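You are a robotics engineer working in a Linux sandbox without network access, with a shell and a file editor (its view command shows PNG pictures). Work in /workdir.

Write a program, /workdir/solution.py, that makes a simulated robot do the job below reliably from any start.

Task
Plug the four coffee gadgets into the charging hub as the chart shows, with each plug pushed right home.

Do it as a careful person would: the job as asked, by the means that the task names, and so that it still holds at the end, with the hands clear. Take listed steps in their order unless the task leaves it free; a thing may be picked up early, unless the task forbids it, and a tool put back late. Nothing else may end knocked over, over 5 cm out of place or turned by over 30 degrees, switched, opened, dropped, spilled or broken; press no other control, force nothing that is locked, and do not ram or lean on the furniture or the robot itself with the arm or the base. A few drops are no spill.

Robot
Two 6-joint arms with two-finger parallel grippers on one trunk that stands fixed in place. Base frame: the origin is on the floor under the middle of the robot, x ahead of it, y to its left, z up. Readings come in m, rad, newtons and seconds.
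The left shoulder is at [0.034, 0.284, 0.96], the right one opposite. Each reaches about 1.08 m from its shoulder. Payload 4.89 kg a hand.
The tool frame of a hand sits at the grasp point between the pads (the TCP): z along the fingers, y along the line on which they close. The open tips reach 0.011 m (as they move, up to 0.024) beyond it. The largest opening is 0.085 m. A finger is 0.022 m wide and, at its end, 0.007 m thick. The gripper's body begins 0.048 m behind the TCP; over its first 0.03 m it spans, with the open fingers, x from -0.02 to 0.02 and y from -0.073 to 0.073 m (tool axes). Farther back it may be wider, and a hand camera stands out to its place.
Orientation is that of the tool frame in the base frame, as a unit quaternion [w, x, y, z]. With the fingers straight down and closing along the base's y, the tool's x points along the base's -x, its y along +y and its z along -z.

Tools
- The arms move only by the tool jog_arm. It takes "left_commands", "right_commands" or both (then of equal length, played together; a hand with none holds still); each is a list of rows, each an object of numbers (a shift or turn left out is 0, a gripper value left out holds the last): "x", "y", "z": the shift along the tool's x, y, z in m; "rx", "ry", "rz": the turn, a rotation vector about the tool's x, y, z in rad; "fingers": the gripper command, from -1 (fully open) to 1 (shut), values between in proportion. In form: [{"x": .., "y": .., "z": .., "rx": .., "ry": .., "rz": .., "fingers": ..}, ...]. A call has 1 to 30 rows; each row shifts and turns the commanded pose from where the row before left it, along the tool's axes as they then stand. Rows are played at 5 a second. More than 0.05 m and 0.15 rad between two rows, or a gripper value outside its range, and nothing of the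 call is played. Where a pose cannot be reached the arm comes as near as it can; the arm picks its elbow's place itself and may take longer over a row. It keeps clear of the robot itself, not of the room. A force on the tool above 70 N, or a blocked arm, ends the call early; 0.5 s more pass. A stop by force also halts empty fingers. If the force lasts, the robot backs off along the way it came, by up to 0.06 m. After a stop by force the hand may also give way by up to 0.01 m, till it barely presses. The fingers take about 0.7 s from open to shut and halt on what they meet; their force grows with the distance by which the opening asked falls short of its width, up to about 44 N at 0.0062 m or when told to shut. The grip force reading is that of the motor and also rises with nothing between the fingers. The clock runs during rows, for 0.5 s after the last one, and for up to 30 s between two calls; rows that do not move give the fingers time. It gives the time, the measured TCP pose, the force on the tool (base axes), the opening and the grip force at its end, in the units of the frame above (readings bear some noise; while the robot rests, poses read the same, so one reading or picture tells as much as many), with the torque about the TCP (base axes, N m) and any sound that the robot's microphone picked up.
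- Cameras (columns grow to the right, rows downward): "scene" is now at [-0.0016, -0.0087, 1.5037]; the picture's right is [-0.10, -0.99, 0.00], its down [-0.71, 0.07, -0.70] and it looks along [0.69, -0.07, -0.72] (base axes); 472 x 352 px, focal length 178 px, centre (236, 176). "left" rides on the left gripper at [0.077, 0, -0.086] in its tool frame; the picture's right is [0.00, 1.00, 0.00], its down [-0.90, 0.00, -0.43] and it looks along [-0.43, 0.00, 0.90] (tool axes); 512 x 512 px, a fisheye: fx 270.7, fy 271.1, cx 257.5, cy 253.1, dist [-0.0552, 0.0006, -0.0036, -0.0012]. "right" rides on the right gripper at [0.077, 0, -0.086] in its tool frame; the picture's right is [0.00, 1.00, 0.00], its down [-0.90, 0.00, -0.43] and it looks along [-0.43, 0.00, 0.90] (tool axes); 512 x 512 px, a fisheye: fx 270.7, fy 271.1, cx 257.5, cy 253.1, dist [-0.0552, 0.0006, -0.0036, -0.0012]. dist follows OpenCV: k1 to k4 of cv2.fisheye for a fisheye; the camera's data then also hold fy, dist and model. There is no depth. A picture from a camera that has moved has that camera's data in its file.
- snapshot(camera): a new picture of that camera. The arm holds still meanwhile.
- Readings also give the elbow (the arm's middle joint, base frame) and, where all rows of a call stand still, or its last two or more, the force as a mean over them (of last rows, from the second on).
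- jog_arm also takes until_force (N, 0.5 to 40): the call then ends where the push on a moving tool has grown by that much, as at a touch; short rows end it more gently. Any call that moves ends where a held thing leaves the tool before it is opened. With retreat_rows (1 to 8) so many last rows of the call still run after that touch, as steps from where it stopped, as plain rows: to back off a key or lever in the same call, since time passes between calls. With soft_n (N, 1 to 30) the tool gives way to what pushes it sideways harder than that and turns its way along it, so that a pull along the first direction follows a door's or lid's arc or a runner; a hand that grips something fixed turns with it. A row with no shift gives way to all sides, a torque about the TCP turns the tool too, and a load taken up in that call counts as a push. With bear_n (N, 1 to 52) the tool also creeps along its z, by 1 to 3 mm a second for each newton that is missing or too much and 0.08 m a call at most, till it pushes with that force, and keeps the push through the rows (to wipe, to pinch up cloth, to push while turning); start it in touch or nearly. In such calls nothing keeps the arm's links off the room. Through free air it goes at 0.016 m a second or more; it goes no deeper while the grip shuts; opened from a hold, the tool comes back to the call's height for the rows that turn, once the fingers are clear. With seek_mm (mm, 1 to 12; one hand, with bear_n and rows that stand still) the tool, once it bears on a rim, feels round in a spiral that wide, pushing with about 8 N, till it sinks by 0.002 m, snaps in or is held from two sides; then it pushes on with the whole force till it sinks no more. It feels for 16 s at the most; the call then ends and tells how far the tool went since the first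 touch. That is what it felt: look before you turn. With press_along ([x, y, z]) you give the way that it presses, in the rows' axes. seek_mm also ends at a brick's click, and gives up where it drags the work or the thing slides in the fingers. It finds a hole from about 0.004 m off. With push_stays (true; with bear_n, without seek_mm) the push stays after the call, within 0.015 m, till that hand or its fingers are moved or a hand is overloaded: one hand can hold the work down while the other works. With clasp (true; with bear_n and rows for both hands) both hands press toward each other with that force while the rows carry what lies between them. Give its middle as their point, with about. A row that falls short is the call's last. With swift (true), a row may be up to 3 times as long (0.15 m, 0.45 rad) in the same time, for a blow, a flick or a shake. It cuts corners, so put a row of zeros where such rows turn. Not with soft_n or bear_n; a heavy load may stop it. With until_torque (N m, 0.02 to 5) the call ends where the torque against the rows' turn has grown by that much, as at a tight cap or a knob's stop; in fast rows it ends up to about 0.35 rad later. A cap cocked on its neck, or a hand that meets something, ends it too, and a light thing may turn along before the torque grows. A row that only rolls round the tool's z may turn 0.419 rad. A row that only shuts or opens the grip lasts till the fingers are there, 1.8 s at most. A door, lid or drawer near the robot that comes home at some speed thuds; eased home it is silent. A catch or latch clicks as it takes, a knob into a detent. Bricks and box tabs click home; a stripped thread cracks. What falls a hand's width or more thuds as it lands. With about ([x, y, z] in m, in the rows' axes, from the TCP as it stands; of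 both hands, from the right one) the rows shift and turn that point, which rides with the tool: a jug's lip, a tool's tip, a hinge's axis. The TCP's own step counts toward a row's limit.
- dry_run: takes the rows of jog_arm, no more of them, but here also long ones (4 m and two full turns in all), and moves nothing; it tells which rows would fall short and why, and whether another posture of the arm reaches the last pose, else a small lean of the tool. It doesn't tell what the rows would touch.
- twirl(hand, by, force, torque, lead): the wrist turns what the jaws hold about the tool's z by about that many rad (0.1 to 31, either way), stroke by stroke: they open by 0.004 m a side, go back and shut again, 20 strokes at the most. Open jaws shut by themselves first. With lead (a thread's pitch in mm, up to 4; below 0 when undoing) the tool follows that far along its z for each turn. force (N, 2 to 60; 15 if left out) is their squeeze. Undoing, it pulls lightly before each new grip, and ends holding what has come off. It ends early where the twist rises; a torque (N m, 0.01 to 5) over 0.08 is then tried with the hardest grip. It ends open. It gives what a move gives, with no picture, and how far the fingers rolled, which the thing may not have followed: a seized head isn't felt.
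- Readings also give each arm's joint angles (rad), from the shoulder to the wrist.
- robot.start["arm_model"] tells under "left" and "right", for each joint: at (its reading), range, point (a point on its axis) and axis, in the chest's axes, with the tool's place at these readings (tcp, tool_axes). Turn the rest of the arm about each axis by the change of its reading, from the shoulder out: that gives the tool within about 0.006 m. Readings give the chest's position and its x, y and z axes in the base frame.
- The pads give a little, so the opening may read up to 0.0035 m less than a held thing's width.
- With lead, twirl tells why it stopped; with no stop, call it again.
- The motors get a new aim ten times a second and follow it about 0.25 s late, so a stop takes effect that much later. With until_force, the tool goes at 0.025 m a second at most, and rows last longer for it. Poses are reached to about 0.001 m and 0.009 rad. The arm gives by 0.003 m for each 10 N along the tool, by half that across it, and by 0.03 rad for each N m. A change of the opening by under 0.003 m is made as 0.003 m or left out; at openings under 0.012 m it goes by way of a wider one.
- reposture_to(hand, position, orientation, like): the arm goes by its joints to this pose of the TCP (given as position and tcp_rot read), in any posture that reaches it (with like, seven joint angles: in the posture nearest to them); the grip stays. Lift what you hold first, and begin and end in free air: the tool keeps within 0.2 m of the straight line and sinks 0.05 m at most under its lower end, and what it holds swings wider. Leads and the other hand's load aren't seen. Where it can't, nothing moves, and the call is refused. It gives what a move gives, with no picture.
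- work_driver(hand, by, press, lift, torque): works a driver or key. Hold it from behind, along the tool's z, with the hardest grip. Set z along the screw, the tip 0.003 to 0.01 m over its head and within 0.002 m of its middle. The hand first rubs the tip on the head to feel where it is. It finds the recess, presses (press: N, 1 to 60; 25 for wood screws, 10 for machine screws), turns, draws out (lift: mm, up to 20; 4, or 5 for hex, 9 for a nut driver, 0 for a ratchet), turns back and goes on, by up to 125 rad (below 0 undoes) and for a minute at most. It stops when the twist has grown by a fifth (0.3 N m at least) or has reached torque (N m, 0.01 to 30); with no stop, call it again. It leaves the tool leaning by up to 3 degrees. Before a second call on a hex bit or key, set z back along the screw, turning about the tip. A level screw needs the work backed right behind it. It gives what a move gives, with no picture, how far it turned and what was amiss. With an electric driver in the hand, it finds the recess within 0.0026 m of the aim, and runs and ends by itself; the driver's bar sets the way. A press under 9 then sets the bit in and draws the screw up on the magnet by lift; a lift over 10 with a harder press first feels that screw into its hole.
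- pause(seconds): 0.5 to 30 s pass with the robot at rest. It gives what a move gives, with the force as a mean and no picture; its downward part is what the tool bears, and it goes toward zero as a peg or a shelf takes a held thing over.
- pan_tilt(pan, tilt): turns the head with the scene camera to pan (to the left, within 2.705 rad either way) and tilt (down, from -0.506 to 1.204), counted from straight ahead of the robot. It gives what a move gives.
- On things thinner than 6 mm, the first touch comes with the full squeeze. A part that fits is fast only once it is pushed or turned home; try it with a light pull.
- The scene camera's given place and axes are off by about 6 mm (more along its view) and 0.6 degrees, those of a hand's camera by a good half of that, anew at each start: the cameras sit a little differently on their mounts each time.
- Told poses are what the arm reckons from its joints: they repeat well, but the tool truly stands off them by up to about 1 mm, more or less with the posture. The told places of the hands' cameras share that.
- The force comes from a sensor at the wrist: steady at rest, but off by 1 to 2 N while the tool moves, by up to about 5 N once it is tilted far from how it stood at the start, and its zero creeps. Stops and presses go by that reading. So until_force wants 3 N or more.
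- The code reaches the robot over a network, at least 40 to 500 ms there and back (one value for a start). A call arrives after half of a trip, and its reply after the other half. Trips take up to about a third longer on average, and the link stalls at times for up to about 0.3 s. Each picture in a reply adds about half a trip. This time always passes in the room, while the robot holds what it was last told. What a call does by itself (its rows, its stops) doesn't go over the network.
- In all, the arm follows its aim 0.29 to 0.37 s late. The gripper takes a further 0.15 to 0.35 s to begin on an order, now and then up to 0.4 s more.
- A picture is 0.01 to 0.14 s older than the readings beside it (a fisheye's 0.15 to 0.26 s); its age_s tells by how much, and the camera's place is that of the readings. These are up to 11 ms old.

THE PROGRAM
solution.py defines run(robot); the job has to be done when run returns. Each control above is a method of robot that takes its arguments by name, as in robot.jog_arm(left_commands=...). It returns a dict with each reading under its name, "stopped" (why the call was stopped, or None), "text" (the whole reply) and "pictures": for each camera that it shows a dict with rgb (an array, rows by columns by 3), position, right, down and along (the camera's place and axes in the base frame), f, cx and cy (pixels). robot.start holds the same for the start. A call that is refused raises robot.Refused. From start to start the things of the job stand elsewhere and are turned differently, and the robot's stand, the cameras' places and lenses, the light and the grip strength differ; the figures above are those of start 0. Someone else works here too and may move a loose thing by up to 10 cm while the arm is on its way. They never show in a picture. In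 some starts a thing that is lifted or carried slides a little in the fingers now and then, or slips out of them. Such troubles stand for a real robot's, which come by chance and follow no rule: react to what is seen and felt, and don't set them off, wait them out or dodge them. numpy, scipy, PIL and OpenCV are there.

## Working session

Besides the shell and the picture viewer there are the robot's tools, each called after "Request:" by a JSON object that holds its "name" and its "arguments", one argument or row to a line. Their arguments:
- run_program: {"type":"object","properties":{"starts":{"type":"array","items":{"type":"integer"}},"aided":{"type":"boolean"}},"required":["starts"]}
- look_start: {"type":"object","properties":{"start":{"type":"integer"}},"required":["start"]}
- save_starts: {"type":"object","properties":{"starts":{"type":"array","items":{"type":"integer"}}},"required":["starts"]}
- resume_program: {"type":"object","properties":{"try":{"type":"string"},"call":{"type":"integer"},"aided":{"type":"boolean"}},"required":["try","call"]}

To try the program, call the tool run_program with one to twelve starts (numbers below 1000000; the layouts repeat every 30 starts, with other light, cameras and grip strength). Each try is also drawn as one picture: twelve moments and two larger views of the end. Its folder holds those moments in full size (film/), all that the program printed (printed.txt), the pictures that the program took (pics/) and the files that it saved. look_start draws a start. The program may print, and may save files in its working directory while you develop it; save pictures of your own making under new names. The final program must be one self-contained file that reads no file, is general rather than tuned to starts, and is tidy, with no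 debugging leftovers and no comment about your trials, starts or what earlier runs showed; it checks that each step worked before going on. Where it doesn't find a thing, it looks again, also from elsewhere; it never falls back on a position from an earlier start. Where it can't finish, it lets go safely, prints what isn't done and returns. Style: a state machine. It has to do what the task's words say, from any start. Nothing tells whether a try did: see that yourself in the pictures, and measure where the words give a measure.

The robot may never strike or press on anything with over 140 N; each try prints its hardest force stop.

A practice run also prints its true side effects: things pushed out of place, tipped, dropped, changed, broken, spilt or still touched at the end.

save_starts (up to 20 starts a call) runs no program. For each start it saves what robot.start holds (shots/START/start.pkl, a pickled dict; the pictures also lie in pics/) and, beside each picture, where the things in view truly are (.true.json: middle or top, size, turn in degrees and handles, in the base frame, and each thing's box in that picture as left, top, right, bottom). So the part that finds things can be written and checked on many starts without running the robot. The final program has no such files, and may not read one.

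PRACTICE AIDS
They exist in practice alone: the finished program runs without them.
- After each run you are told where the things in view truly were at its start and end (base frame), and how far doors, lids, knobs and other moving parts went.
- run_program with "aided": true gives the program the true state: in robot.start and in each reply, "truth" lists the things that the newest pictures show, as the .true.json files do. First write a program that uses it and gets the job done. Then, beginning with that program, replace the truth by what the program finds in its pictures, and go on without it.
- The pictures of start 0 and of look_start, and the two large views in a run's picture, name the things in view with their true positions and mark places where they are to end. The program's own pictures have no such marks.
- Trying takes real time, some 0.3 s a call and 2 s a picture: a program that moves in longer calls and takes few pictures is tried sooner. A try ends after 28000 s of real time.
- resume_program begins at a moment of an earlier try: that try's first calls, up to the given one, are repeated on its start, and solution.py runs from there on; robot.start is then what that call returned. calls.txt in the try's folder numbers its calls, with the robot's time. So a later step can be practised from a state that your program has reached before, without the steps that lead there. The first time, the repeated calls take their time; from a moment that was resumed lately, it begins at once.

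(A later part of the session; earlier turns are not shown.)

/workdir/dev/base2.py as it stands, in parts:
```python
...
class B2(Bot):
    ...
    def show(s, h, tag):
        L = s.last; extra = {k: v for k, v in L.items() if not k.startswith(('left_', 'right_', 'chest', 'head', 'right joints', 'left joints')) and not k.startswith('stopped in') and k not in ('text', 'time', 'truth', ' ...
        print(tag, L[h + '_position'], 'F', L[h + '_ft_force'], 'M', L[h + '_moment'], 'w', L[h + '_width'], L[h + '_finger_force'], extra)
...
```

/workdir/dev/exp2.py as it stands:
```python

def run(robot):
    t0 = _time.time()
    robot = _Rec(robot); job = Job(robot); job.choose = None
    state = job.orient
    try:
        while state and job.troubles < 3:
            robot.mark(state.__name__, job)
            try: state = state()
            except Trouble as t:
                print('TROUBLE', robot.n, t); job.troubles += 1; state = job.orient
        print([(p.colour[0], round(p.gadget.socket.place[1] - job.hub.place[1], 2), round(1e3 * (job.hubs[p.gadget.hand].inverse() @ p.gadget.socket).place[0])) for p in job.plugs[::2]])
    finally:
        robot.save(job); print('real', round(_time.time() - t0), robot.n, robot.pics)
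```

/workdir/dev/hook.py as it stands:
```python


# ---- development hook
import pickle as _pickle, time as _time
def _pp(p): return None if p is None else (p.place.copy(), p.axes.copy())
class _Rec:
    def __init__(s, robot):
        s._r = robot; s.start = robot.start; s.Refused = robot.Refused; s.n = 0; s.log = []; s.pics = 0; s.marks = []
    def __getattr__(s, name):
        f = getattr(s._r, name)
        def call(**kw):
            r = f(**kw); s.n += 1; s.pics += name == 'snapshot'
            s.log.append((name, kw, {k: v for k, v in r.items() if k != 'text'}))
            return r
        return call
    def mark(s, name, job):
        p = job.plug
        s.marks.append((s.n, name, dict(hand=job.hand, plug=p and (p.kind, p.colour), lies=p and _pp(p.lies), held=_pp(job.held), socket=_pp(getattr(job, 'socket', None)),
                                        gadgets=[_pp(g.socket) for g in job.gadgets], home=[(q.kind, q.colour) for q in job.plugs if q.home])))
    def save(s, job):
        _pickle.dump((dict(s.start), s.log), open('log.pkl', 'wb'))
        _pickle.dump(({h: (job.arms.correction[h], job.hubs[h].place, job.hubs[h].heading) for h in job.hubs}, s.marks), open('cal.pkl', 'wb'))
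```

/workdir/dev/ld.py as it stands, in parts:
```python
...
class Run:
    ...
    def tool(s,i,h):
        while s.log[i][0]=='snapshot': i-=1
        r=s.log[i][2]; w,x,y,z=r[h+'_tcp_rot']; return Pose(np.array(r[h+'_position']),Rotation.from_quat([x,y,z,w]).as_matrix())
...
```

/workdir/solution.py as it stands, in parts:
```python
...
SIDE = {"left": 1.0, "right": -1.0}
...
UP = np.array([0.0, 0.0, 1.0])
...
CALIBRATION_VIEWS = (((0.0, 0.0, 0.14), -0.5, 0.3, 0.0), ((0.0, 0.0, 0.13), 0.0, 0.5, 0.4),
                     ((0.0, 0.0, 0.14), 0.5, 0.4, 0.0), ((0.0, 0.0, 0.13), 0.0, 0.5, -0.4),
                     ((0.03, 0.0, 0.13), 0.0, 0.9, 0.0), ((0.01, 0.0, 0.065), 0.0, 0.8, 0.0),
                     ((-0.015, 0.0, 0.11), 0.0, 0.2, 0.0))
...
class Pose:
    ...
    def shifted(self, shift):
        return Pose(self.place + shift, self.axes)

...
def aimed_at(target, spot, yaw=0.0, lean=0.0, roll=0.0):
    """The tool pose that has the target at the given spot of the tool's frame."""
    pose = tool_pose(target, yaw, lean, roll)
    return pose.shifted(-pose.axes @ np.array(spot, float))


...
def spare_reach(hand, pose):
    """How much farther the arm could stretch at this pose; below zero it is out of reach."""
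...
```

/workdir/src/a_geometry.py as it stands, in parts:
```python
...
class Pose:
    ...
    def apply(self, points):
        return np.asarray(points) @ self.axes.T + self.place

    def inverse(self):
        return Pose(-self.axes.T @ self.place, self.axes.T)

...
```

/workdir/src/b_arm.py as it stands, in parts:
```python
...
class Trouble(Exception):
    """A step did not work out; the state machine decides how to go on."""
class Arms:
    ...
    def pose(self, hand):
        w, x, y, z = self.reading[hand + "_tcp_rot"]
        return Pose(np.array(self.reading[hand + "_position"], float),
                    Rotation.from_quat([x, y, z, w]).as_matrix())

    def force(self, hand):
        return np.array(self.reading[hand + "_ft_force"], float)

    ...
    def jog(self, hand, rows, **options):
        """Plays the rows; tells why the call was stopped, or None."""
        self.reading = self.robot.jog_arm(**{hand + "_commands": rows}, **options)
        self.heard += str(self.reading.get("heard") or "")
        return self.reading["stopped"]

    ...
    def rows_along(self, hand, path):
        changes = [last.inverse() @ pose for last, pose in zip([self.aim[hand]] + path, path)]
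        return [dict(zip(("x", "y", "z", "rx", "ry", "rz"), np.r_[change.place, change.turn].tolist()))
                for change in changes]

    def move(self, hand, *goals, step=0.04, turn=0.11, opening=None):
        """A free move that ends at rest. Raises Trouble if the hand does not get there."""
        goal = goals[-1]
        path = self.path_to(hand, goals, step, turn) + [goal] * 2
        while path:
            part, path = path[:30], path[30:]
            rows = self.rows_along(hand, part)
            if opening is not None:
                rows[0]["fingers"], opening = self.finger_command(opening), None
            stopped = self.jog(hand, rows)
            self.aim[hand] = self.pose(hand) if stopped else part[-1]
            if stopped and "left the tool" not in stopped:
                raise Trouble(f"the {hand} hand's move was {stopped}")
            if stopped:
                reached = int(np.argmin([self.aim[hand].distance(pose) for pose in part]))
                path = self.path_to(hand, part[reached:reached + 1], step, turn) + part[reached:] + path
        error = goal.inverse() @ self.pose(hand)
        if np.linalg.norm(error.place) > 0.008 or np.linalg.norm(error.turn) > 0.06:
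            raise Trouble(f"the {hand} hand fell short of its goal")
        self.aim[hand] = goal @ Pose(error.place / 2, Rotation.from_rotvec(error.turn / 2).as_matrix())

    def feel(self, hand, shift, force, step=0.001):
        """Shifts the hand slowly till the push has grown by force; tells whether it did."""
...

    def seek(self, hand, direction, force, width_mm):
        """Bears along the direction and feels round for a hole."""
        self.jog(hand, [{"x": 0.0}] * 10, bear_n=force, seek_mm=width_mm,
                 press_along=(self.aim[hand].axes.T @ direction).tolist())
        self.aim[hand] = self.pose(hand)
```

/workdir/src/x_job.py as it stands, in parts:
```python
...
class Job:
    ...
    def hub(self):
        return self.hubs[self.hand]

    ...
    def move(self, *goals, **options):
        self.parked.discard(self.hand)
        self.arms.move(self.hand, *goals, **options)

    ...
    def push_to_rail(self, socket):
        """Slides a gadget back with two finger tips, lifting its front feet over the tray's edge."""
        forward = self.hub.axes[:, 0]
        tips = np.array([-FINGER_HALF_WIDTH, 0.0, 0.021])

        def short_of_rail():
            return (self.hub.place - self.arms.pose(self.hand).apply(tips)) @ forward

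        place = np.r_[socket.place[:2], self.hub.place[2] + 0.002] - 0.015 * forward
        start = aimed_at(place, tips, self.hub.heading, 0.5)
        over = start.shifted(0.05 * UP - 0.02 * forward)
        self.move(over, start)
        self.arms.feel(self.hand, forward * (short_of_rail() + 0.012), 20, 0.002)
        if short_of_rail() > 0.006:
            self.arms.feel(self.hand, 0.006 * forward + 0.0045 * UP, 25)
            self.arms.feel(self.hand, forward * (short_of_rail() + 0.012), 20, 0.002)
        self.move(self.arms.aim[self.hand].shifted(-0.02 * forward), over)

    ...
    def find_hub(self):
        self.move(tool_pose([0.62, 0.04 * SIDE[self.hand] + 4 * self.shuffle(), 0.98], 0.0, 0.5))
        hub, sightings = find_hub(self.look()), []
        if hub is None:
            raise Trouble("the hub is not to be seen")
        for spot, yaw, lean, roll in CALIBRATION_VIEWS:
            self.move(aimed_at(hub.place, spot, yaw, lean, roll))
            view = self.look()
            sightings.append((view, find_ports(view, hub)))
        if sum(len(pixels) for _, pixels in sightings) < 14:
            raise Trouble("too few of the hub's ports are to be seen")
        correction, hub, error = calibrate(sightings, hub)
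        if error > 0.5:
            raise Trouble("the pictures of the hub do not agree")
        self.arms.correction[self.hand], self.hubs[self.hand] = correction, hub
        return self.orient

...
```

Request:
{"name": "run_program", "arguments": {
  "starts": [30,32,35,36,37,39,42,43,44,45,46,33]
}}

```text
start 30: the program ran to its end; ended at 145 s after 92 calls; force stops 0; side effects: none; picture: runs/014_start30/film.png
truly, at the start (base frame, m): white lead middle [0.666, -0.045, 0.742]; flat white plug middle [0.785, -0.021, 0.745], turned -97.0 degrees; round white plug middle [0.775, -0.1, 0.746], turned -97.0 degrees; blue lead middle [0.663, 0.27, 0.744]; flat blue plug middle [0.773, 0.328, 0.745], turned -80.0 degrees; round blue plug middle [0.784, 0.247, 0.746], turned -84.0 degrees; red lead middle [0.636, -0.336, 0.742]; flat red plug middle [0.748, -0.285, 0.745], turned -85.0 degrees; round red plug middle [0.755, -0.365, 0.746], turned -85.0 degrees; green lead middle [0.697, 0.173, 0.742]; flat green plug middle [0.819, 0.172, 0.745], turned -109.0 degrees; round green plug middle [0.793, 0.097, 0.746], turned -109.0 degrees; bean grinder middle [0.897, -0.339, 0.86], turned -85.0 degrees
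truly, at the end (base frame, m): white lead middle [0.666, -0.045, 0.742]; flat white plug middle [0.785, -0.021, 0.745], turned -97.0 degrees; round white plug middle [0.775, -0.1, 0.746], turned -97.0 degrees; blue lead middle [0.663, 0.27, 0.744]; flat blue plug middle [0.773, 0.328, 0.745], turned -80.0 degrees; round blue plug middle [0.784, 0.247, 0.746], turned -84.0 degrees; red lead middle [0.636, -0.336, 0.742]; flat red plug middle [0.748, -0.285, 0.745], turned -85.0 degrees; round red plug middle [0.755, -0.365, 0.746], turned -85.0 degrees; green lead middle [0.697, 0.173, 0.742]; flat green plug middle [0.819, 0.172, 0.745], turned -109.0 degrees; round green plug middle [0.793, 0.097, 0.746], turned -109.0 degrees; milk frother middle [0.923, 0.352, 0.885], turned -90.0 degrees; coffee scale middle [0.924, 0.194, 0.788], turned -90.0 degrees; bean grinder middle [0.901, -0.342, 0.86], turned -90.0 degrees
[('w', np.float64(0.35), -1), ('b', np.float64(0.19), 0), ('r', np.float64(-0.2), 1), ('g', np.float64(-0.34), -20)]
real 261 92 36

start 32: the program ran to its end; ended at 143 s after 91 calls; force stops 0; side effects: none; picture: runs/014_start32/film.png
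truly, at the start (base frame, m): white lead middle [0.65, 0.033, 0.742]; flat white plug middle [0.759, 0.084, 0.745], turned -83.0 degrees; round white plug middle [0.771, 0.002, 0.746], turned -83.0 degrees; blue lead middle [0.689, 0.366, 0.742]; flat blue plug middle [0.808, 0.337, 0.745], turned -123.0 degrees; round blue plug middle [0.764, 0.27, 0.746], turned -123.0 degrees; red lead middle [0.694, -0.249, 0.742]; flat red plug middle [0.815, -0.267, 0.745], turned -118.0 degrees; round red plug middle [0.778, -0.338, 0.746], turned -118.0 degrees; green lead middle [0.695, 0.083, 0.743]; flat green plug middle [0.808, 0.129, 0.745], turned -87.0 degrees; mug warmer middle [0.889, -0.141, 0.786], turned -91.0 degrees; bean grinder middle [0.917, -0.293, 0.861], turned -89.0 degrees
truly, at the end (base frame, m): white lead middle [0.65, 0.033, 0.742]; flat white plug middle [0.759, 0.084, 0.745], turned -83.0 degrees; round white plug middle [0.771, 0.002, 0.746], turned -83.0 degrees; blue lead middle [0.689, 0.366, 0.742]; flat blue plug middle [0.808, 0.337, 0.745], turned -123.0 degrees; round blue plug middle [0.764, 0.27, 0.746], turned -123.0 degrees; red lead middle [0.694, -0.249, 0.742]; flat red plug middle [0.815, -0.267, 0.745], turned -118.0 degrees; round red plug middle [0.778, -0.338, 0.746], turned -118.0 degrees; green lead middle [0.695, 0.083, 0.743]; flat green plug middle [0.808, 0.129, 0.745], turned -87.0 degrees; round green plug middle [0.813, 0.049, 0.746], turned -87.0 degrees; milk frother middle [0.923, 0.396, 0.885], turned -90.0 degrees; coffee scale middle [0.923, 0.239, 0.788], turned -90.0 degrees; bean grinder middle [0.923, -0.292, 0.861], turned -90.0 degrees
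[('w', np.float64(0.35), 1), ('b', np.float64(0.19), 1), ('r', np.float64(-0.19), -21), ('g', np.float64(-0.34), 0)]
real 244 91 36

start 35: the program ran to its end; ended at 76 s after 47 calls; force stops 0; side effects: none; picture: runs/014_start35/film.png
truly, at the start (base frame, m): white lead middle [0.643, -0.012, 0.742]; flat white plug middle [0.726, 0.077, 0.745], turned -62.0 degrees; round white plug middle [0.763, 0.007, 0.746], turned -62.0 degrees; blue lead middle [0.59, 0.424, 0.737]; flat blue plug middle [0.704, 0.466, 0.745], turned -89.0 degrees; round blue plug middle [0.706, 0.387, 0.746], turned -89.0 degrees; red lead middle [0.673, -0.293, 0.742]; flat red plug middle [0.766, -0.213, 0.745], turned -68.0 degrees; round red plug middle [0.796, -0.287, 0.746], turned -68.0 degrees; green lead middle [0.692, 0.261, 0.742]; flat green plug middle [0.807, 0.303, 0.745], turned -89.0 degrees; round green plug middle [0.809, 0.223, 0.746], turned -89.0 degrees; bean grinder middle [0.89, -0.227, 0.86], turned -90.0 degrees; mug warmer middle [0.911, -0.091, 0.787], turned -94.0 degrees
truly, at the end (base frame, m): white lead middle [0.643, -0.012, 0.742]; flat white plug middle [0.726, 0.077, 0.745], turned -62.0 degrees; round white plug middle [0.763, 0.007, 0.746], turned -62.0 degrees; blue lead middle [0.59, 0.424, 0.737]; flat blue plug middle [0.704, 0.466, 0.745], turned -89.0 degrees; round blue plug middle [0.706, 0.387, 0.746], turned -89.0 degrees; red lead middle [0.673, -0.293, 0.742]; flat red plug middle [0.766, -0.213, 0.745], turned -68.0 degrees; round red plug middle [0.796, -0.287, 0.746], turned -68.0 degrees; green lead middle [0.692, 0.261, 0.742]; flat green plug middle [0.807, 0.303, 0.745], turned -89.0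 degrees; round green plug middle [0.809, 0.223, 0.746], turned -89.0 degrees; coffee scale middle [0.923, 0.3, 0.788], turned -90.0 degrees; mug warmer middle [0.911, -0.091, 0.787], turned -94.0 degrees; charging chart middle [1.143, 0.112, 0.873], turned -95.0 degrees; bean grinder middle [0.89, -0.227, 0.86], turned -90.0 degrees
TROUBLE 43 the right hand fell short of its goal
TROUBLE 44 the right hand fell short of its goal
TROUBLE 47 the right hand fell short of its goal
[]
real 134 47 18

start 36: the program ran to its end; ended at 143 s after 94 calls; force stops 0; side effects: none; picture: runs/014_start36/film.png
truly, at the start (base frame, m): white lead middle [0.685, 0.15, 0.742]; flat white plug middle [0.804, 0.123, 0.745], turned -122.0 degrees; round white plug middle [0.762, 0.055, 0.746], turned -122.0 degrees; blue lead middle [0.657, 0.434, 0.742]; flat blue plug middle [0.779, 0.425, 0.745], turned -113.0 degrees; round blue plug middle [0.748, 0.352, 0.746], turned -113.0 degrees; red lead middle [0.635, -0.251, 0.742]; flat red plug middle [0.723, -0.167, 0.745], turned -66.0 degrees; round red plug middle [0.756, -0.24, 0.746], turned -66.0 degrees; green lead middle [0.652, 0.252, 0.743]; flat green plug middle [0.766, 0.295, 0.745], turned -88.0 degrees; round green plug middle [0.768, 0.214, 0.746], turned -89.0 degrees; bean grinder middle [0.911, -0.255, 0.861], turned -86.0 degrees; coffee scale middle [0.898, 0.305, 0.787], turned -91.0 degrees; milk frother middle [0.903, 0.448, 0.885], turned -87.0 degrees; mug warmer middle [0.903, -0.106, 0.787], turned -93.0 degrees
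truly, at the end (base frame, m): white lead middle [0.685, 0.15, 0.742]; flat white plug middle [0.804, 0.123, 0.745], turned -122.0 degrees; round white plug middle [0.762, 0.055, 0.746], turned -122.0 degrees; blue lead middle [0.657, 0.434, 0.742]; flat blue plug middle [0.779, 0.425, 0.745], turned -113.0 degrees; round blue plug middle [0.748, 0.352, 0.746], turned -113.0 degrees; red lead middle [0.635, -0.251, 0.742]; flat red plug middle [0.723, -0.167, 0.745], turned -66.0 degrees; round red plug middle [0.756, -0.24, 0.746], turned -66.0 degrees; green lead middle [0.652, 0.252, 0.743]; flat green plug middle [0.766, 0.295, 0.745], turned -88.0 degrees; round green plug middle [0.768, 0.214, 0.746], turned -89.0 degrees; coffee scale middle [0.903, 0.305, 0.787], turned -90.0 degrees; milk frother middle [0.923, 0.447, 0.885], turned -90.0 degrees; bean grinder middle [0.923, -0.256, 0.861], turned -90.0 degrees
[('w', np.float64(0.35), 2), ('b', np.float64(0.21), -19), ('r', np.float64(-0.2), 1), ('g', np.float64(-0.36), 0)]
real 261 94 36

start 37: the program ran to its end; ended at 138 s after 90 calls; force stops 0; side effects: none; picture: runs/014_start37/film.png
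truly, at the start (base frame, m): white lead middle [0.689, -0.067, 0.743]; flat white plug middle [0.807, -0.038, 0.745], turned -93.0 degrees; round white plug middle [0.804, -0.118, 0.746], turned -99.0 degrees; blue lead middle [0.64, 0.337, 0.742]; flat blue plug middle [0.758, 0.368, 0.745], turned -94.0 degrees; round blue plug middle [0.752, 0.288, 0.746], turned -95.0 degrees; red lead middle [0.647, -0.236, 0.742]; flat red plug middle [0.758, -0.192, 0.745], turned -88.0 degrees; round red plug middle [0.766, -0.27, 0.746], turned -89.0 degrees; green lead middle [0.642, 0.151, 0.742]; flat green plug middle [0.763, 0.17, 0.745], turned -100.0 degrees; round green plug middle [0.748, 0.092, 0.746], turned -100.0 degrees; bean grinder middle [0.909, -0.343, 0.861], turned -87.0 degrees
truly, at the end (base frame, m): white lead middle [0.689, -0.067, 0.743]; flat white plug middle [0.807, -0.038, 0.745], turned -93.0 degrees; round white plug middle [0.804, -0.118, 0.746], turned -99.0 degrees; blue lead middle [0.64, 0.337, 0.742]; flat blue plug middle [0.758, 0.368, 0.745], turned -94.0 degrees; round blue plug middle [0.752, 0.288, 0.746], turned -95.0 degrees; red lead middle [0.647, -0.236, 0.742]; flat red plug middle [0.758, -0.192, 0.745], turned -88.0 degrees; round red plug middle [0.766, -0.27, 0.746], turned -89.0 degrees; green lead middle [0.642, 0.151, 0.742]; flat green plug middle [0.763, 0.17, 0.745], turned -100.0 degrees; round green plug middle [0.748, 0.092, 0.746], turned -100.0 degrees; milk frother middle [0.923, 0.335, 0.885], turned -90.0 degrees; coffee scale middle [0.923, 0.196, 0.788], turned -90.0 degrees; bean grinder middle [0.923, -0.343, 0.861], turned -90.0 degrees
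[('w', np.float64(0.34), 1), ('b', np.float64(0.2), 0), ('r', np.float64(-0.19), 2), ('g', np.float64(-0.34), 1)]
real 247 90 36

start 39: the program ran to its end; ended at 159 s after 94 calls; force stops 0; side effects: none; picture: runs/014_start39/film.png
truly, at the start (base frame, m): white lead middle [0.672, -0.154, 0.743]; flat white plug middle [0.754, -0.061, 0.745], turned -64.0 degrees; round white plug middle [0.789, -0.133, 0.746], turned -63.0 degrees; blue lead middle [0.684, 0.355, 0.743]; flat blue plug middle [0.794, 0.411, 0.745], turned -82.0 degrees; round blue plug middle [0.803, 0.33, 0.746], turned -81.0 degrees; red lead middle [0.699, -0.204, 0.742]; flat red plug middle [0.817, -0.176, 0.745], turned -95.0 degrees; round red plug middle [0.809, -0.256, 0.746], turned -95.0 degrees; green lead middle [0.685, 0.19, 0.743]; flat green plug middle [0.804, 0.172, 0.745], turned -118.0 degrees; round green plug middle [0.768, 0.1, 0.746], turned -117.0 degrees; bean grinder middle [0.897, -0.361, 0.86], turned -94.0 degrees
truly, at the end (base frame, m): white lead middle [0.672, -0.154, 0.743]; flat white plug middle [0.754, -0.061, 0.745], turned -64.0 degrees; round white plug middle [0.789, -0.133, 0.746], turned -63.0 degrees; blue lead middle [0.684, 0.355, 0.743]; flat blue plug middle [0.794, 0.411, 0.745], turned -82.0 degrees; round blue plug middle [0.803, 0.33, 0.746], turned -81.0 degrees; red lead middle [0.699, -0.204, 0.742]; flat red plug middle [0.817, -0.176, 0.745], turned -95.0 degrees; round red plug middle [0.809, -0.256, 0.746], turned -95.0 degrees; green lead middle [0.685, 0.19, 0.743]; flat green plug middle [0.804, 0.172, 0.745], turned -118.0 degrees; round green plug middle [0.768, 0.1, 0.746], turned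 -117.0 degrees; milk frother middle [0.923, 0.32, 0.885], turned -90.0 degrees; coffee scale middle [0.923, 0.177, 0.788], turned -90.0 degrees; bean grinder middle [0.901, -0.359, 0.86], turned -90.0 degrees
[('w', np.float64(0.32), 3), ('b', np.float64(0.18), 2), ('r', np.float64(-0.19), 1), ('g', np.float64(-0.36), -20)]
real 265 94 36

start 42: the program ran to its end; ended at 143 s after 90 calls; force stops 0; side effects: none; picture: runs/014_start42/film.png
truly, at the start (base frame, m): white lead middle [0.678, -0.026, 0.742]; flat white plug middle [0.789, 0.025, 0.745], turned -84.0 degrees; round white plug middle [0.797, -0.055, 0.746], turned -84.0 degrees; blue lead middle [0.664, 0.36, 0.743]; flat blue plug middle [0.777, 0.416, 0.745], turned -83.0 degrees; round blue plug middle [0.774, 0.332, 0.746], turned -76.0 degrees; red lead middle [0.602, -0.308, 0.74]; flat red plug middle [0.72, -0.279, 0.745], turned -95.0 degrees; round red plug middle [0.713, -0.359, 0.746], turned -95.0 degrees; green lead middle [0.695, 0.187, 0.744]; flat green plug middle [0.821, 0.196, 0.745], turned -100.0 degrees; round green plug middle [0.798, 0.122, 0.746], turned -107.0 degrees; coffee scale middle [0.902, 0.18, 0.787], turned -89.0 degrees; milk frother middle [0.916, 0.332, 0.885], turned -85.0 degrees
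truly, at the end (base frame, m): white lead middle [0.678, -0.026, 0.742]; flat white plug middle [0.789, 0.025, 0.745], turned -84.0 degrees; round white plug middle [0.797, -0.055, 0.746], turned -84.0 degrees; blue lead middle [0.664, 0.36, 0.743]; flat blue plug middle [0.777, 0.416, 0.745], turned -83.0 degrees; round blue plug middle [0.774, 0.332, 0.746], turned -76.0 degrees; red lead middle [0.602, -0.308, 0.74]; flat red plug middle [0.72, -0.279, 0.745], turned -95.0 degrees; round red plug middle [0.713, -0.359, 0.746], turned -95.0 degrees; green lead middle [0.695, 0.187, 0.744]; flat green plug middle [0.821, 0.196, 0.745], turned -100.0 degrees; round green plug middle [0.798, 0.122, 0.746], turned -107.0 degrees; milk frother middle [0.923, 0.331, 0.885], turned -90.0 degrees; coffee scale middle [0.903, 0.18, 0.787], turned -90.0 degrees; bean grinder middle [0.923, -0.35, 0.861], turned -90.0 degrees
[('w', np.float64(0.33), 0), ('b', np.float64(0.18), -20), ('r', np.float64(-0.2), 1), ('g', np.float64(-0.35), 3)]
real 253 90 36

start 43: the program ran to its end; ended at 146 s after 88 calls; force stops 0; side effects: none; picture: runs/014_start43/film.png
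truly, at the start (base frame, m): white lead middle [0.694, -0.212, 0.743]; flat white plug middle [0.805, -0.132, 0.745], turned -74.0 degrees; round white plug middle [0.806, -0.227, 0.747], turned -73.0 degrees; blue lead middle [0.617, 0.208, 0.742]; flat blue plug middle [0.709, 0.288, 0.745], turned -68.0 degrees; round blue plug middle [0.74, 0.214, 0.746], turned -68.0 degrees; red lead middle [0.7, -0.308, 0.742]; flat red plug middle [0.815, -0.346, 0.745], turned -132.0 degrees; round red plug middle [0.767, -0.411, 0.746], turned -127.0 degrees; green lead middle [0.65, 0.014, 0.742]; flat green plug middle [0.757, 0.073, 0.745], turned -80.0 degrees; round green plug middle [0.77, -0.006, 0.746], turned -80.0 degrees
truly, at the end (base frame, m): white lead middle [0.694, -0.212, 0.743]; flat white plug middle [0.805, -0.132, 0.745], turned -74.0 degrees; round white plug middle [0.806, -0.227, 0.747], turned -73.0 degrees; blue lead middle [0.617, 0.208, 0.742]; flat blue plug middle [0.709, 0.288, 0.745], turned -68.0 degrees; round blue plug middle [0.74, 0.214, 0.746], turned -68.0 degrees; red lead middle [0.7, -0.308, 0.742]; flat red plug middle [0.815, -0.346, 0.745], turned -132.0 degrees; round red plug middle [0.767, -0.411, 0.746], turned -127.0 degrees; green lead middle [0.65, 0.014, 0.742]; flat green plug middle [0.757, 0.073, 0.745], turned -80.0 degrees; round green plug middle [0.77, -0.006, 0.746], turned -80.0 degrees; milk frother middle [0.923, 0.348, 0.885], turned -90.0 degrees; coffee scale middle [0.924, 0.181, 0.788], turned -90.0 degrees; bean grinder middle [0.923, -0.345, 0.861], turned -90.0 degrees; charging chart middle [1.151, 0.059, 0.873], turned -92.0 degrees
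[('w', np.float64(0.35), 1), ('b', np.float64(0.18), 1), ('r', np.float64(-0.2), 1), ('g', np.float64(-0.35), -1)]
real 234 88 36

start 44: the program ran to its end; ended at 143 s after 92 calls; force stops 0; side effects: none; picture: runs/014_start44/film.png
truly, at the start (base frame, m): white lead middle [0.673, -0.176, 0.742]; flat white plug middle [0.779, -0.123, 0.745], turned -84.0 degrees; round white plug middle [0.795, -0.201, 0.746], turned -82.0 degrees; blue lead middle [0.692, 0.208, 0.742]; flat blue plug middle [0.774, 0.298, 0.745], turned -61.0 degrees; round blue plug middle [0.812, 0.228, 0.746], turned -61.0 degrees; red lead middle [0.646, -0.272, 0.744]; flat red plug middle [0.768, -0.273, 0.746], turned -110.0 degrees; round red plug middle [0.741, -0.353, 0.746], turned -112.0 degrees; green lead middle [0.649, 0.062, 0.744]; flat green plug middle [0.768, 0.044, 0.745], turned -119.0 degrees; round green plug middle [0.733, -0.028, 0.746], turned -117.0 degrees
truly, at the end (base frame, m): white lead middle [0.673, -0.176, 0.742]; flat white plug middle [0.779, -0.123, 0.745], turned -84.0 degrees; round white plug middle [0.795, -0.201, 0.746], turned -82.0 degrees; blue lead middle [0.692, 0.208, 0.742]; flat blue plug middle [0.774, 0.298, 0.745], turned -61.0 degrees; round blue plug middle [0.812, 0.228, 0.746], turned -61.0 degrees; red lead middle [0.646, -0.272, 0.744]; flat red plug middle [0.768, -0.273, 0.746], turned -110.0 degrees; round red plug middle [0.741, -0.353, 0.746], turned -112.0 degrees; green lead middle [0.649, 0.062, 0.744]; flat green plug middle [0.768, 0.044, 0.745], turned -119.0 degrees; round green plug middle [0.733, -0.028, 0.746], turned -117.0 degrees; milk frother middle [0.923, 0.281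, 0.885], turned -90.0 degrees; coffee scale middle [0.903, 0.145, 0.787], turned -90.0 degrees; bean grinder middle [0.923, -0.384, 0.861], turned -90.0 degrees; charging chart middle [1.16, 0.035, 0.873], turned -89.0 degrees
[('w', np.float64(0.33), 3), ('b', np.float64(0.19), -19), ('r', np.float64(-0.2), -19), ('g', np.float64(-0.34), 0)]
real 256 92 36

start 45: the program ran to its end; ended at 131 s after 90 calls; force stops 0; side effects: none; picture: runs/014_start45/film.png
truly, at the start (base frame, m): white lead middle [0.692, -0.051, 0.742]; flat white plug middle [0.764, 0.047, 0.745], turned -55.0 degrees; round white plug middle [0.809, -0.018, 0.746], turned -55.0 degrees; blue lead middle [0.61, 0.316, 0.741]; flat blue plug middle [0.721, 0.366, 0.745], turned -84.0 degrees; round blue plug middle [0.729, 0.288, 0.746], turned -85.0 degrees; red lead middle [0.677, -0.356, 0.742]; flat red plug middle [0.777, -0.286, 0.745], turned -74.0 degrees; round red plug middle [0.799, -0.362, 0.746], turned -74.0 degrees; green lead middle [0.705, 0.195, 0.742]; flat green plug middle [0.809, 0.253, 0.745], turned -83.0 degrees; round green plug middle [0.825, 0.174, 0.746], turned -80.0 degrees; coffee scale middle [0.898, 0.238, 0.787], turned -85.0 degrees; milk frother middle [0.919, 0.375, 0.885], turned -94.0 degrees
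truly, at the end (base frame, m): white lead middle [0.692, -0.051, 0.742]; flat white plug middle [0.764, 0.047, 0.745], turned -55.0 degrees; round white plug middle [0.809, -0.018, 0.746], turned -55.0 degrees; blue lead middle [0.61, 0.316, 0.741]; flat blue plug middle [0.721, 0.366, 0.745], turned -84.0 degrees; round blue plug middle [0.729, 0.288, 0.746], turned -85.0 degrees; red lead middle [0.677, -0.356, 0.742]; flat red plug middle [0.777, -0.286, 0.745], turned -74.0 degrees; round red plug middle [0.799, -0.362, 0.746], turned -74.0 degrees; green lead middle [0.705, 0.195, 0.742]; flat green plug middle [0.809, 0.253, 0.745], turned -83.0 degrees; round green plug middle [0.825, 0.174, 0.746], turned -80.0 degrees; milk frother middle [0.923, 0.375, 0.885], turned -90.0 degrees; coffee scale middle [0.903, 0.235, 0.787], turned -90.0 degrees; bean grinder middle [0.923, -0.303, 0.861], turned -89.0 degrees; charging chart middle [1.145, 0.109, 0.873], turned -91.0 degrees
[('w', np.float64(0.33), 1), ('b', np.float64(0.19), -19), ('r', np.float64(-0.18), 0), ('g', np.float64(-0.35), -1)]
real 232 90 36

start 46: the program ran to its end; ended at 137 s after 90 calls; force stops 0; side effects: none; picture: runs/014_start46/film.png
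truly, at the start (base frame, m): white lead middle [0.658, -0.208, 0.742]; flat white plug middle [0.78, -0.192, 0.745], turned -102.0 degrees; round white plug middle [0.764, -0.271, 0.746], turned -102.0 degrees; blue lead middle [0.607, 0.103, 0.741]; flat blue plug middle [0.681, 0.2, 0.745], turned -56.0 degrees; round blue plug middle [0.726, 0.134, 0.746], turned -56.0 degrees; red lead middle [0.686, -0.375, 0.742]; flat red plug middle [0.804, -0.402, 0.745], turned -122.0 degrees; round red plug middle [0.762, -0.47, 0.746], turned -122.0 degrees; green lead middle [0.689, 0.045, 0.744]; flat green plug middle [0.816, 0.096, 0.745], turned -85.0 degrees; round green plug middle [0.823, 0.017, 0.746], turned -85.0 degrees; bean grinder middle [0.902, -0.44, 0.861], turned -77.0 degrees
truly, at the end (base frame, m): white lead middle [0.658, -0.208, 0.742]; flat white plug middle [0.78, -0.192, 0.745], turned -102.0 degrees; round white plug middle [0.764, -0.271, 0.746], turned -102.0 degrees; blue lead middle [0.607, 0.103, 0.741]; flat blue plug middle [0.681, 0.2, 0.745], turned -56.0 degrees; round blue plug middle [0.726, 0.134, 0.746], turned -56.0 degrees; red lead middle [0.686, -0.375, 0.742]; flat red plug middle [0.804, -0.402, 0.745], turned -122.0 degrees; round red plug middle [0.762, -0.47, 0.746], turned -122.0 degrees; green lead middle [0.689, 0.045, 0.744]; flat green plug middle [0.816, 0.096, 0.745], turned -85.0 degrees; round green plug middle [0.823, 0.017, 0.746], turned -85.0 degrees; milk frother middle [0.923, 0.233, 0.885], turned -90.0 degrees; coffee scale middle [0.923, 0.093, 0.788], turned -90.0 degrees; bean grinder middle [0.923, -0.443, 0.861], turned -90.0 degrees
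[('w', np.float64(0.33), 1), ('b', np.float64(0.19), 0), ('r', np.float64(-0.19), 1), ('g', np.float64(-0.34), 0)]
real 243 90 36

start 33: the program ran to its end; ended at 150 s after 90 calls; force stops 0; side effects: none; picture: runs/014_start33/film.png
truly, at the start (base frame, m): white lead middle [0.679, 0.003, 0.742]; flat white plug middle [0.794, 0.044, 0.745], turned -89.0 degrees; round white plug middle [0.795, -0.036, 0.746], turned -89.0 degrees; blue lead middle [0.559, 0.328, 0.725]; flat blue plug middle [0.671, 0.355, 0.746], turned -96.0 degrees; round blue plug middle [0.67, 0.264, 0.746], turned -105.0 degrees; red lead middle [0.597, -0.29, 0.74]; flat red plug middle [0.676, -0.197, 0.745], turned -59.0 degrees; round red plug middle [0.717, -0.265, 0.746], turned -59.0 degrees; green lead middle [0.643, 0.244, 0.743]; flat green plug middle [0.765, 0.251, 0.745], turned -107.0 degrees; round green plug middle [0.742, 0.174, 0.746], turned -107.0 degrees; bean grinder middle [0.896, -0.255, 0.86], turned -92.0 degrees; coffee scale middle [0.912, 0.314, 0.788], turned -85.0 degrees; milk frother middle [0.922, 0.45, 0.885], turned -90.0 degrees
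truly, at the end (base frame, m): white lead middle [0.679, 0.003, 0.742]; flat white plug middle [0.794, 0.044, 0.745], turned -89.0 degrees; round white plug middle [0.795, -0.036, 0.746], turned -89.0 degrees; blue lead middle [0.559, 0.328, 0.725]; flat blue plug middle [0.671, 0.355, 0.746], turned -96.0 degrees; round blue plug middle [0.67, 0.264, 0.746], turned -105.0 degrees; red lead middle [0.597, -0.29, 0.74]; flat red plug middle [0.676, -0.197, 0.745], turned -59.0 degrees; round red plug middle [0.717, -0.265, 0.746], turned -59.0 degrees; green lead middle [0.643, 0.244, 0.743]; flat green plug middle [0.765, 0.251, 0.745], turned -107.0 degrees; round green plug middle [0.742, 0.174, 0.746], turned -107.0 degrees; milk frother middle [0.923, 0.45, 0.885], turned -90.0 degrees; coffee scale middle [0.923, 0.314, 0.788], turned -90.0 degrees; bean grinder middle [0.901, -0.254, 0.86], turned -90.0 degrees
[('w', np.float64(0.35), 2), ('b', np.float64(0.21), 1), ('r', np.float64(-0.19), 0), ('g', np.float64(-0.35), -21)]
real 247 90 36
```

```bash
cd /workdir && cat > tmp/t20.py <<'E'
exec(open('/workdir/dev/ld.py').read())
for run in ['014_start30','014_start42','014_start44']:
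    R=Run(run)
    for i,(n,k,r) in enumerate(R.log):
        if k.get('until_force')==25:
            h='left' if 'left_commands' in k else 'right'
            for j in (i-1,i,i+1):
                r=R.log[j][2]; t=R.tool(j,h); tip=R.hub[h].inverse().apply(t.apply([-0.011,0,0.021]))
                print(run,j,h,(tip*1e3).round(1),r[h+'_ft_force'],str(r['stopped'])[:18],r.get('heard'))
R=Run('014_start35')
print(R.hub)
for j in range(36,47):
    n,k,r=R.log[j]
    if n!='snapshot': print(j,r['right_position'],r['right_tcp_rot'],r['right_joint angles'],r['left_position'],r['stopped'])
E
python tmp/t20.py; sed -n 40,47p runs/014_start35/calls.txt | cut -c1-400
```

```text
014_start30 29 left [-16.7 186.8   2.3] [-4.6, -0.8, 2.2] stopped in row 11  None
014_start30 30 left [-10.5 186.9   5.8] [-3.6, 0.2, 2.0] None None
014_start30 31 left [  0.4 186.7   6.2] [-3.9, -0.5, 3.8] stopped in row 11  None
014_start30 67 right [ -19.8 -343.2    1.9] [-2.2, -0.1, -1.5] stopped in row 15  None
014_start30 68 right [ -19.6 -343.6    1.9] [-20.1, 0.2, -6.0] None None
014_start30 69 right [ -19.5 -343.3    2.1] [-4.0, -0.9, -1.0] stopped in row 5 ( None
014_start42 29 left [-18.6 178.9   2.6] [-5.3, -0.7, 2.2] stopped in row 14  None
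014_start42 30 left [-18.4 179.4   3.3] [-18.8, -0.4, -2.1] None None
014_start42 31 left [-18.5 179.3   3.6] [-4.3, -1.3, 1.9] stopped in row 5 ( None
014_start44 29 left [-19.  197.    3.3] [-2.4, 0.2, 0.3] stopped in row 16  None
014_start44 30 left [-18.8 197.1   3.2] [-17.1, 0.0, -2.4] None None
014_start44 31 left [-18.9 196.9   3.3] [-5.0, 0.7, 2.0] stopped in row 5 ( None
014_start44 70 right [ -18.4 -201.     1.5] [-2.1, -1.0, 0.4] stopped in row 18  None
014_start44 71 right [ -18.2 -200.8    1.8] [-18.4, -3.0, -4.4] None None
014_start44 72 right [ -18.4 -200.4    1.6] [-5.9, -2.1, 1.3] stopped in row 5 ( None
{'left': Pose(place=array([0.86, 0.1 , 0.79]), axes=array([[ 1.,  0.,  0.],
       [-0.,  1., -0.],
       [-0.,  0.,  1.]]))}
37 [0.5497, -0.4199, 1.0202] [0.148, -0.002, 0.989, 0.0] [-0.326, -0.138, 0.0, 2.121, 2.264, 1.475, -0.316] [0.7992, 0.4997, 0.8772] None
39 [0.5496, -0.4199, 1.0202] [0.148, -0.002, 0.989, 0.0] [-0.326, -0.138, 0.0, 2.121, 2.264, 1.475, -0.316] [0.5491, 0.4195, 1.0198] None
40 [0.6189, -0.0396, 0.9802] [0.245, 0.0, 0.969, 0.0] [0.476, 0.354, 0.0, 1.778, 2.58, 1.791, 0.428] [0.5493, 0.4198, 1.0196] None
42 [0.8326, 0.1156, 0.9102] [0.149, 0.238, 0.959, -0.036] [0.529, 1.33, 0.0, 0.079, 1.576, 1.829, 0.995] [0.5494, 0.4198, 1.0196] None
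43 [0.6131, 0.0727, 0.9804] [0.251, -0.006, 0.968, 0.002] [0.639, 0.501, 0.0, 1.553, 2.478, 1.859, 0.564] [0.5493, 0.4198, 1.0197] None
44 [0.6165, -0.1671, 0.981] [0.251, -0.007, 0.968, 0.003] [0.251, 0.197, 0.0, 2.005, 2.7, 1.684, 0.209] [0.5494, 0.4197, 1.0197] None
46 [0.8331, 0.1149, 0.9084] [0.147, 0.239, 0.959, -0.035] [0.527, 1.325, 0.0, 0.093, 1.585, 1.827, 0.995] [0.5494, 0.4199, 1.0196] None
40 61.8 s jog_arm
41 65.1 s jog_arm
42 65.2 s snapshot
43 68.0 s jog_arm
44 70.6 s jog_arm
45 73.0 s jog_arm
46 73.2 s snapshot
47 76.4 s jog_arm
```

```bash
cd /workdir && python - <<'E'
p='src/b_arm.py'; s=open(p).read()
s=s.replace('''            raise Trouble(f"the {hand} hand fell short of its goal")''','''            self.aim[hand] = self.pose(hand)
            raise Trouble(f"the {hand} hand fell short of its goal")''')
a=s.index('    def seek(self')
s=s[:a]+'''    def bear(self, hand, direction, force, shift=np.zeros(3), **options):
        """Keeps up a push along the direction while the hand shifts across it."""
        start = self.aim[hand]
        path = [start.shifted(part * shift) for part in np.linspace(0.1, 1.0, 10)]
        self.jog(hand, self.rows_along(hand, path), bear_n=force,
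                 press_along=(start.axes.T @ direction).tolist(), **options)
        self.aim[hand] = self.pose(hand)
'''
open(p,'w').write(s)
p='src/x_job.py'; s=open(p).read()
s=s.replace('''            self.arms.feel(self.hand, 0.006 * forward + 0.0045 * UP, 25)
            self.arms.feel(self.hand, forward * (short_of_rail() + 0.012), 20, 0.002)
''','''            def show(t): print(t, self.hand[0], (1e3 * self.hub.inverse().apply(self.arms.pose(self.hand).apply(tips))).round().tolist(), self.arms.force(self.hand).round().tolist())
            self.arms.feel(self.hand, forward * (short_of_rail() + 0.012), 40, 0.002); show('A')
            if short_of_rail() > 0.006:
                self.arms.feel(self.hand, 0.005 * forward + 0.016 * UP, 25); show('B')
                self.arms.feel(self.hand, forward * (short_of_rail() + 0.012), 20, 0.002); show('C')
''')
s=s.replace('''            self.move(aimed_at(hub.place, spot, yaw, lean, roll))
''','''            while spare_reach(self.hand, aimed_at(hub.place, spot, yaw, lean, roll)) < 0.015 and abs(yaw) < 1.0:
                yaw -= 0.05 * SIDE[self.hand]
            self.move(aimed_at(hub.place, spot, yaw, lean, roll))
''')
open(p,'w').write(s)
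E
sed -i 's/round(p.gadget.socket.place\[1\] - job.hub.place\[1\], 2), //' dev/exp2.py
python - <<'E'
exec(open('/workdir/dev/ld.py').read())
for hy in (0.0,0.1,0.13):
    print([round(spare_reach('right',aimed_at(np.array([0.865,hy,0.785]),s,y,l,r)),3) for s,y,l,r in CALIBRATION_VIEWS],[round(spare_reach('left',aimed_at(np.array([0.865,-hy,0.785]),s,y,l,r)),3) for s,y,l,r in CALIBRATION_VIEWS])
E
cat src/[a-z]_*.py dev/hook.py dev/exp2.py > solution.py && python -c "exec(open('solution.py').read())"
```

```text
[0.056, 0.213, 0.148, 0.064, 0.219, 0.176, 0.077] [0.11, 0.064, 0.075, 0.213, 0.219, 0.176, 0.077]
[-0.003, 0.166, 0.097, -0.005, 0.154, 0.116, 0.023] [0.06, -0.005, 0.013, 0.166, 0.154, 0.116, 0.023]
[-0.022, 0.15, 0.08, -0.027, 0.133, 0.096, 0.005] [0.044, -0.027, -0.007, 0.15, 0.133, 0.096, 0.005]
```

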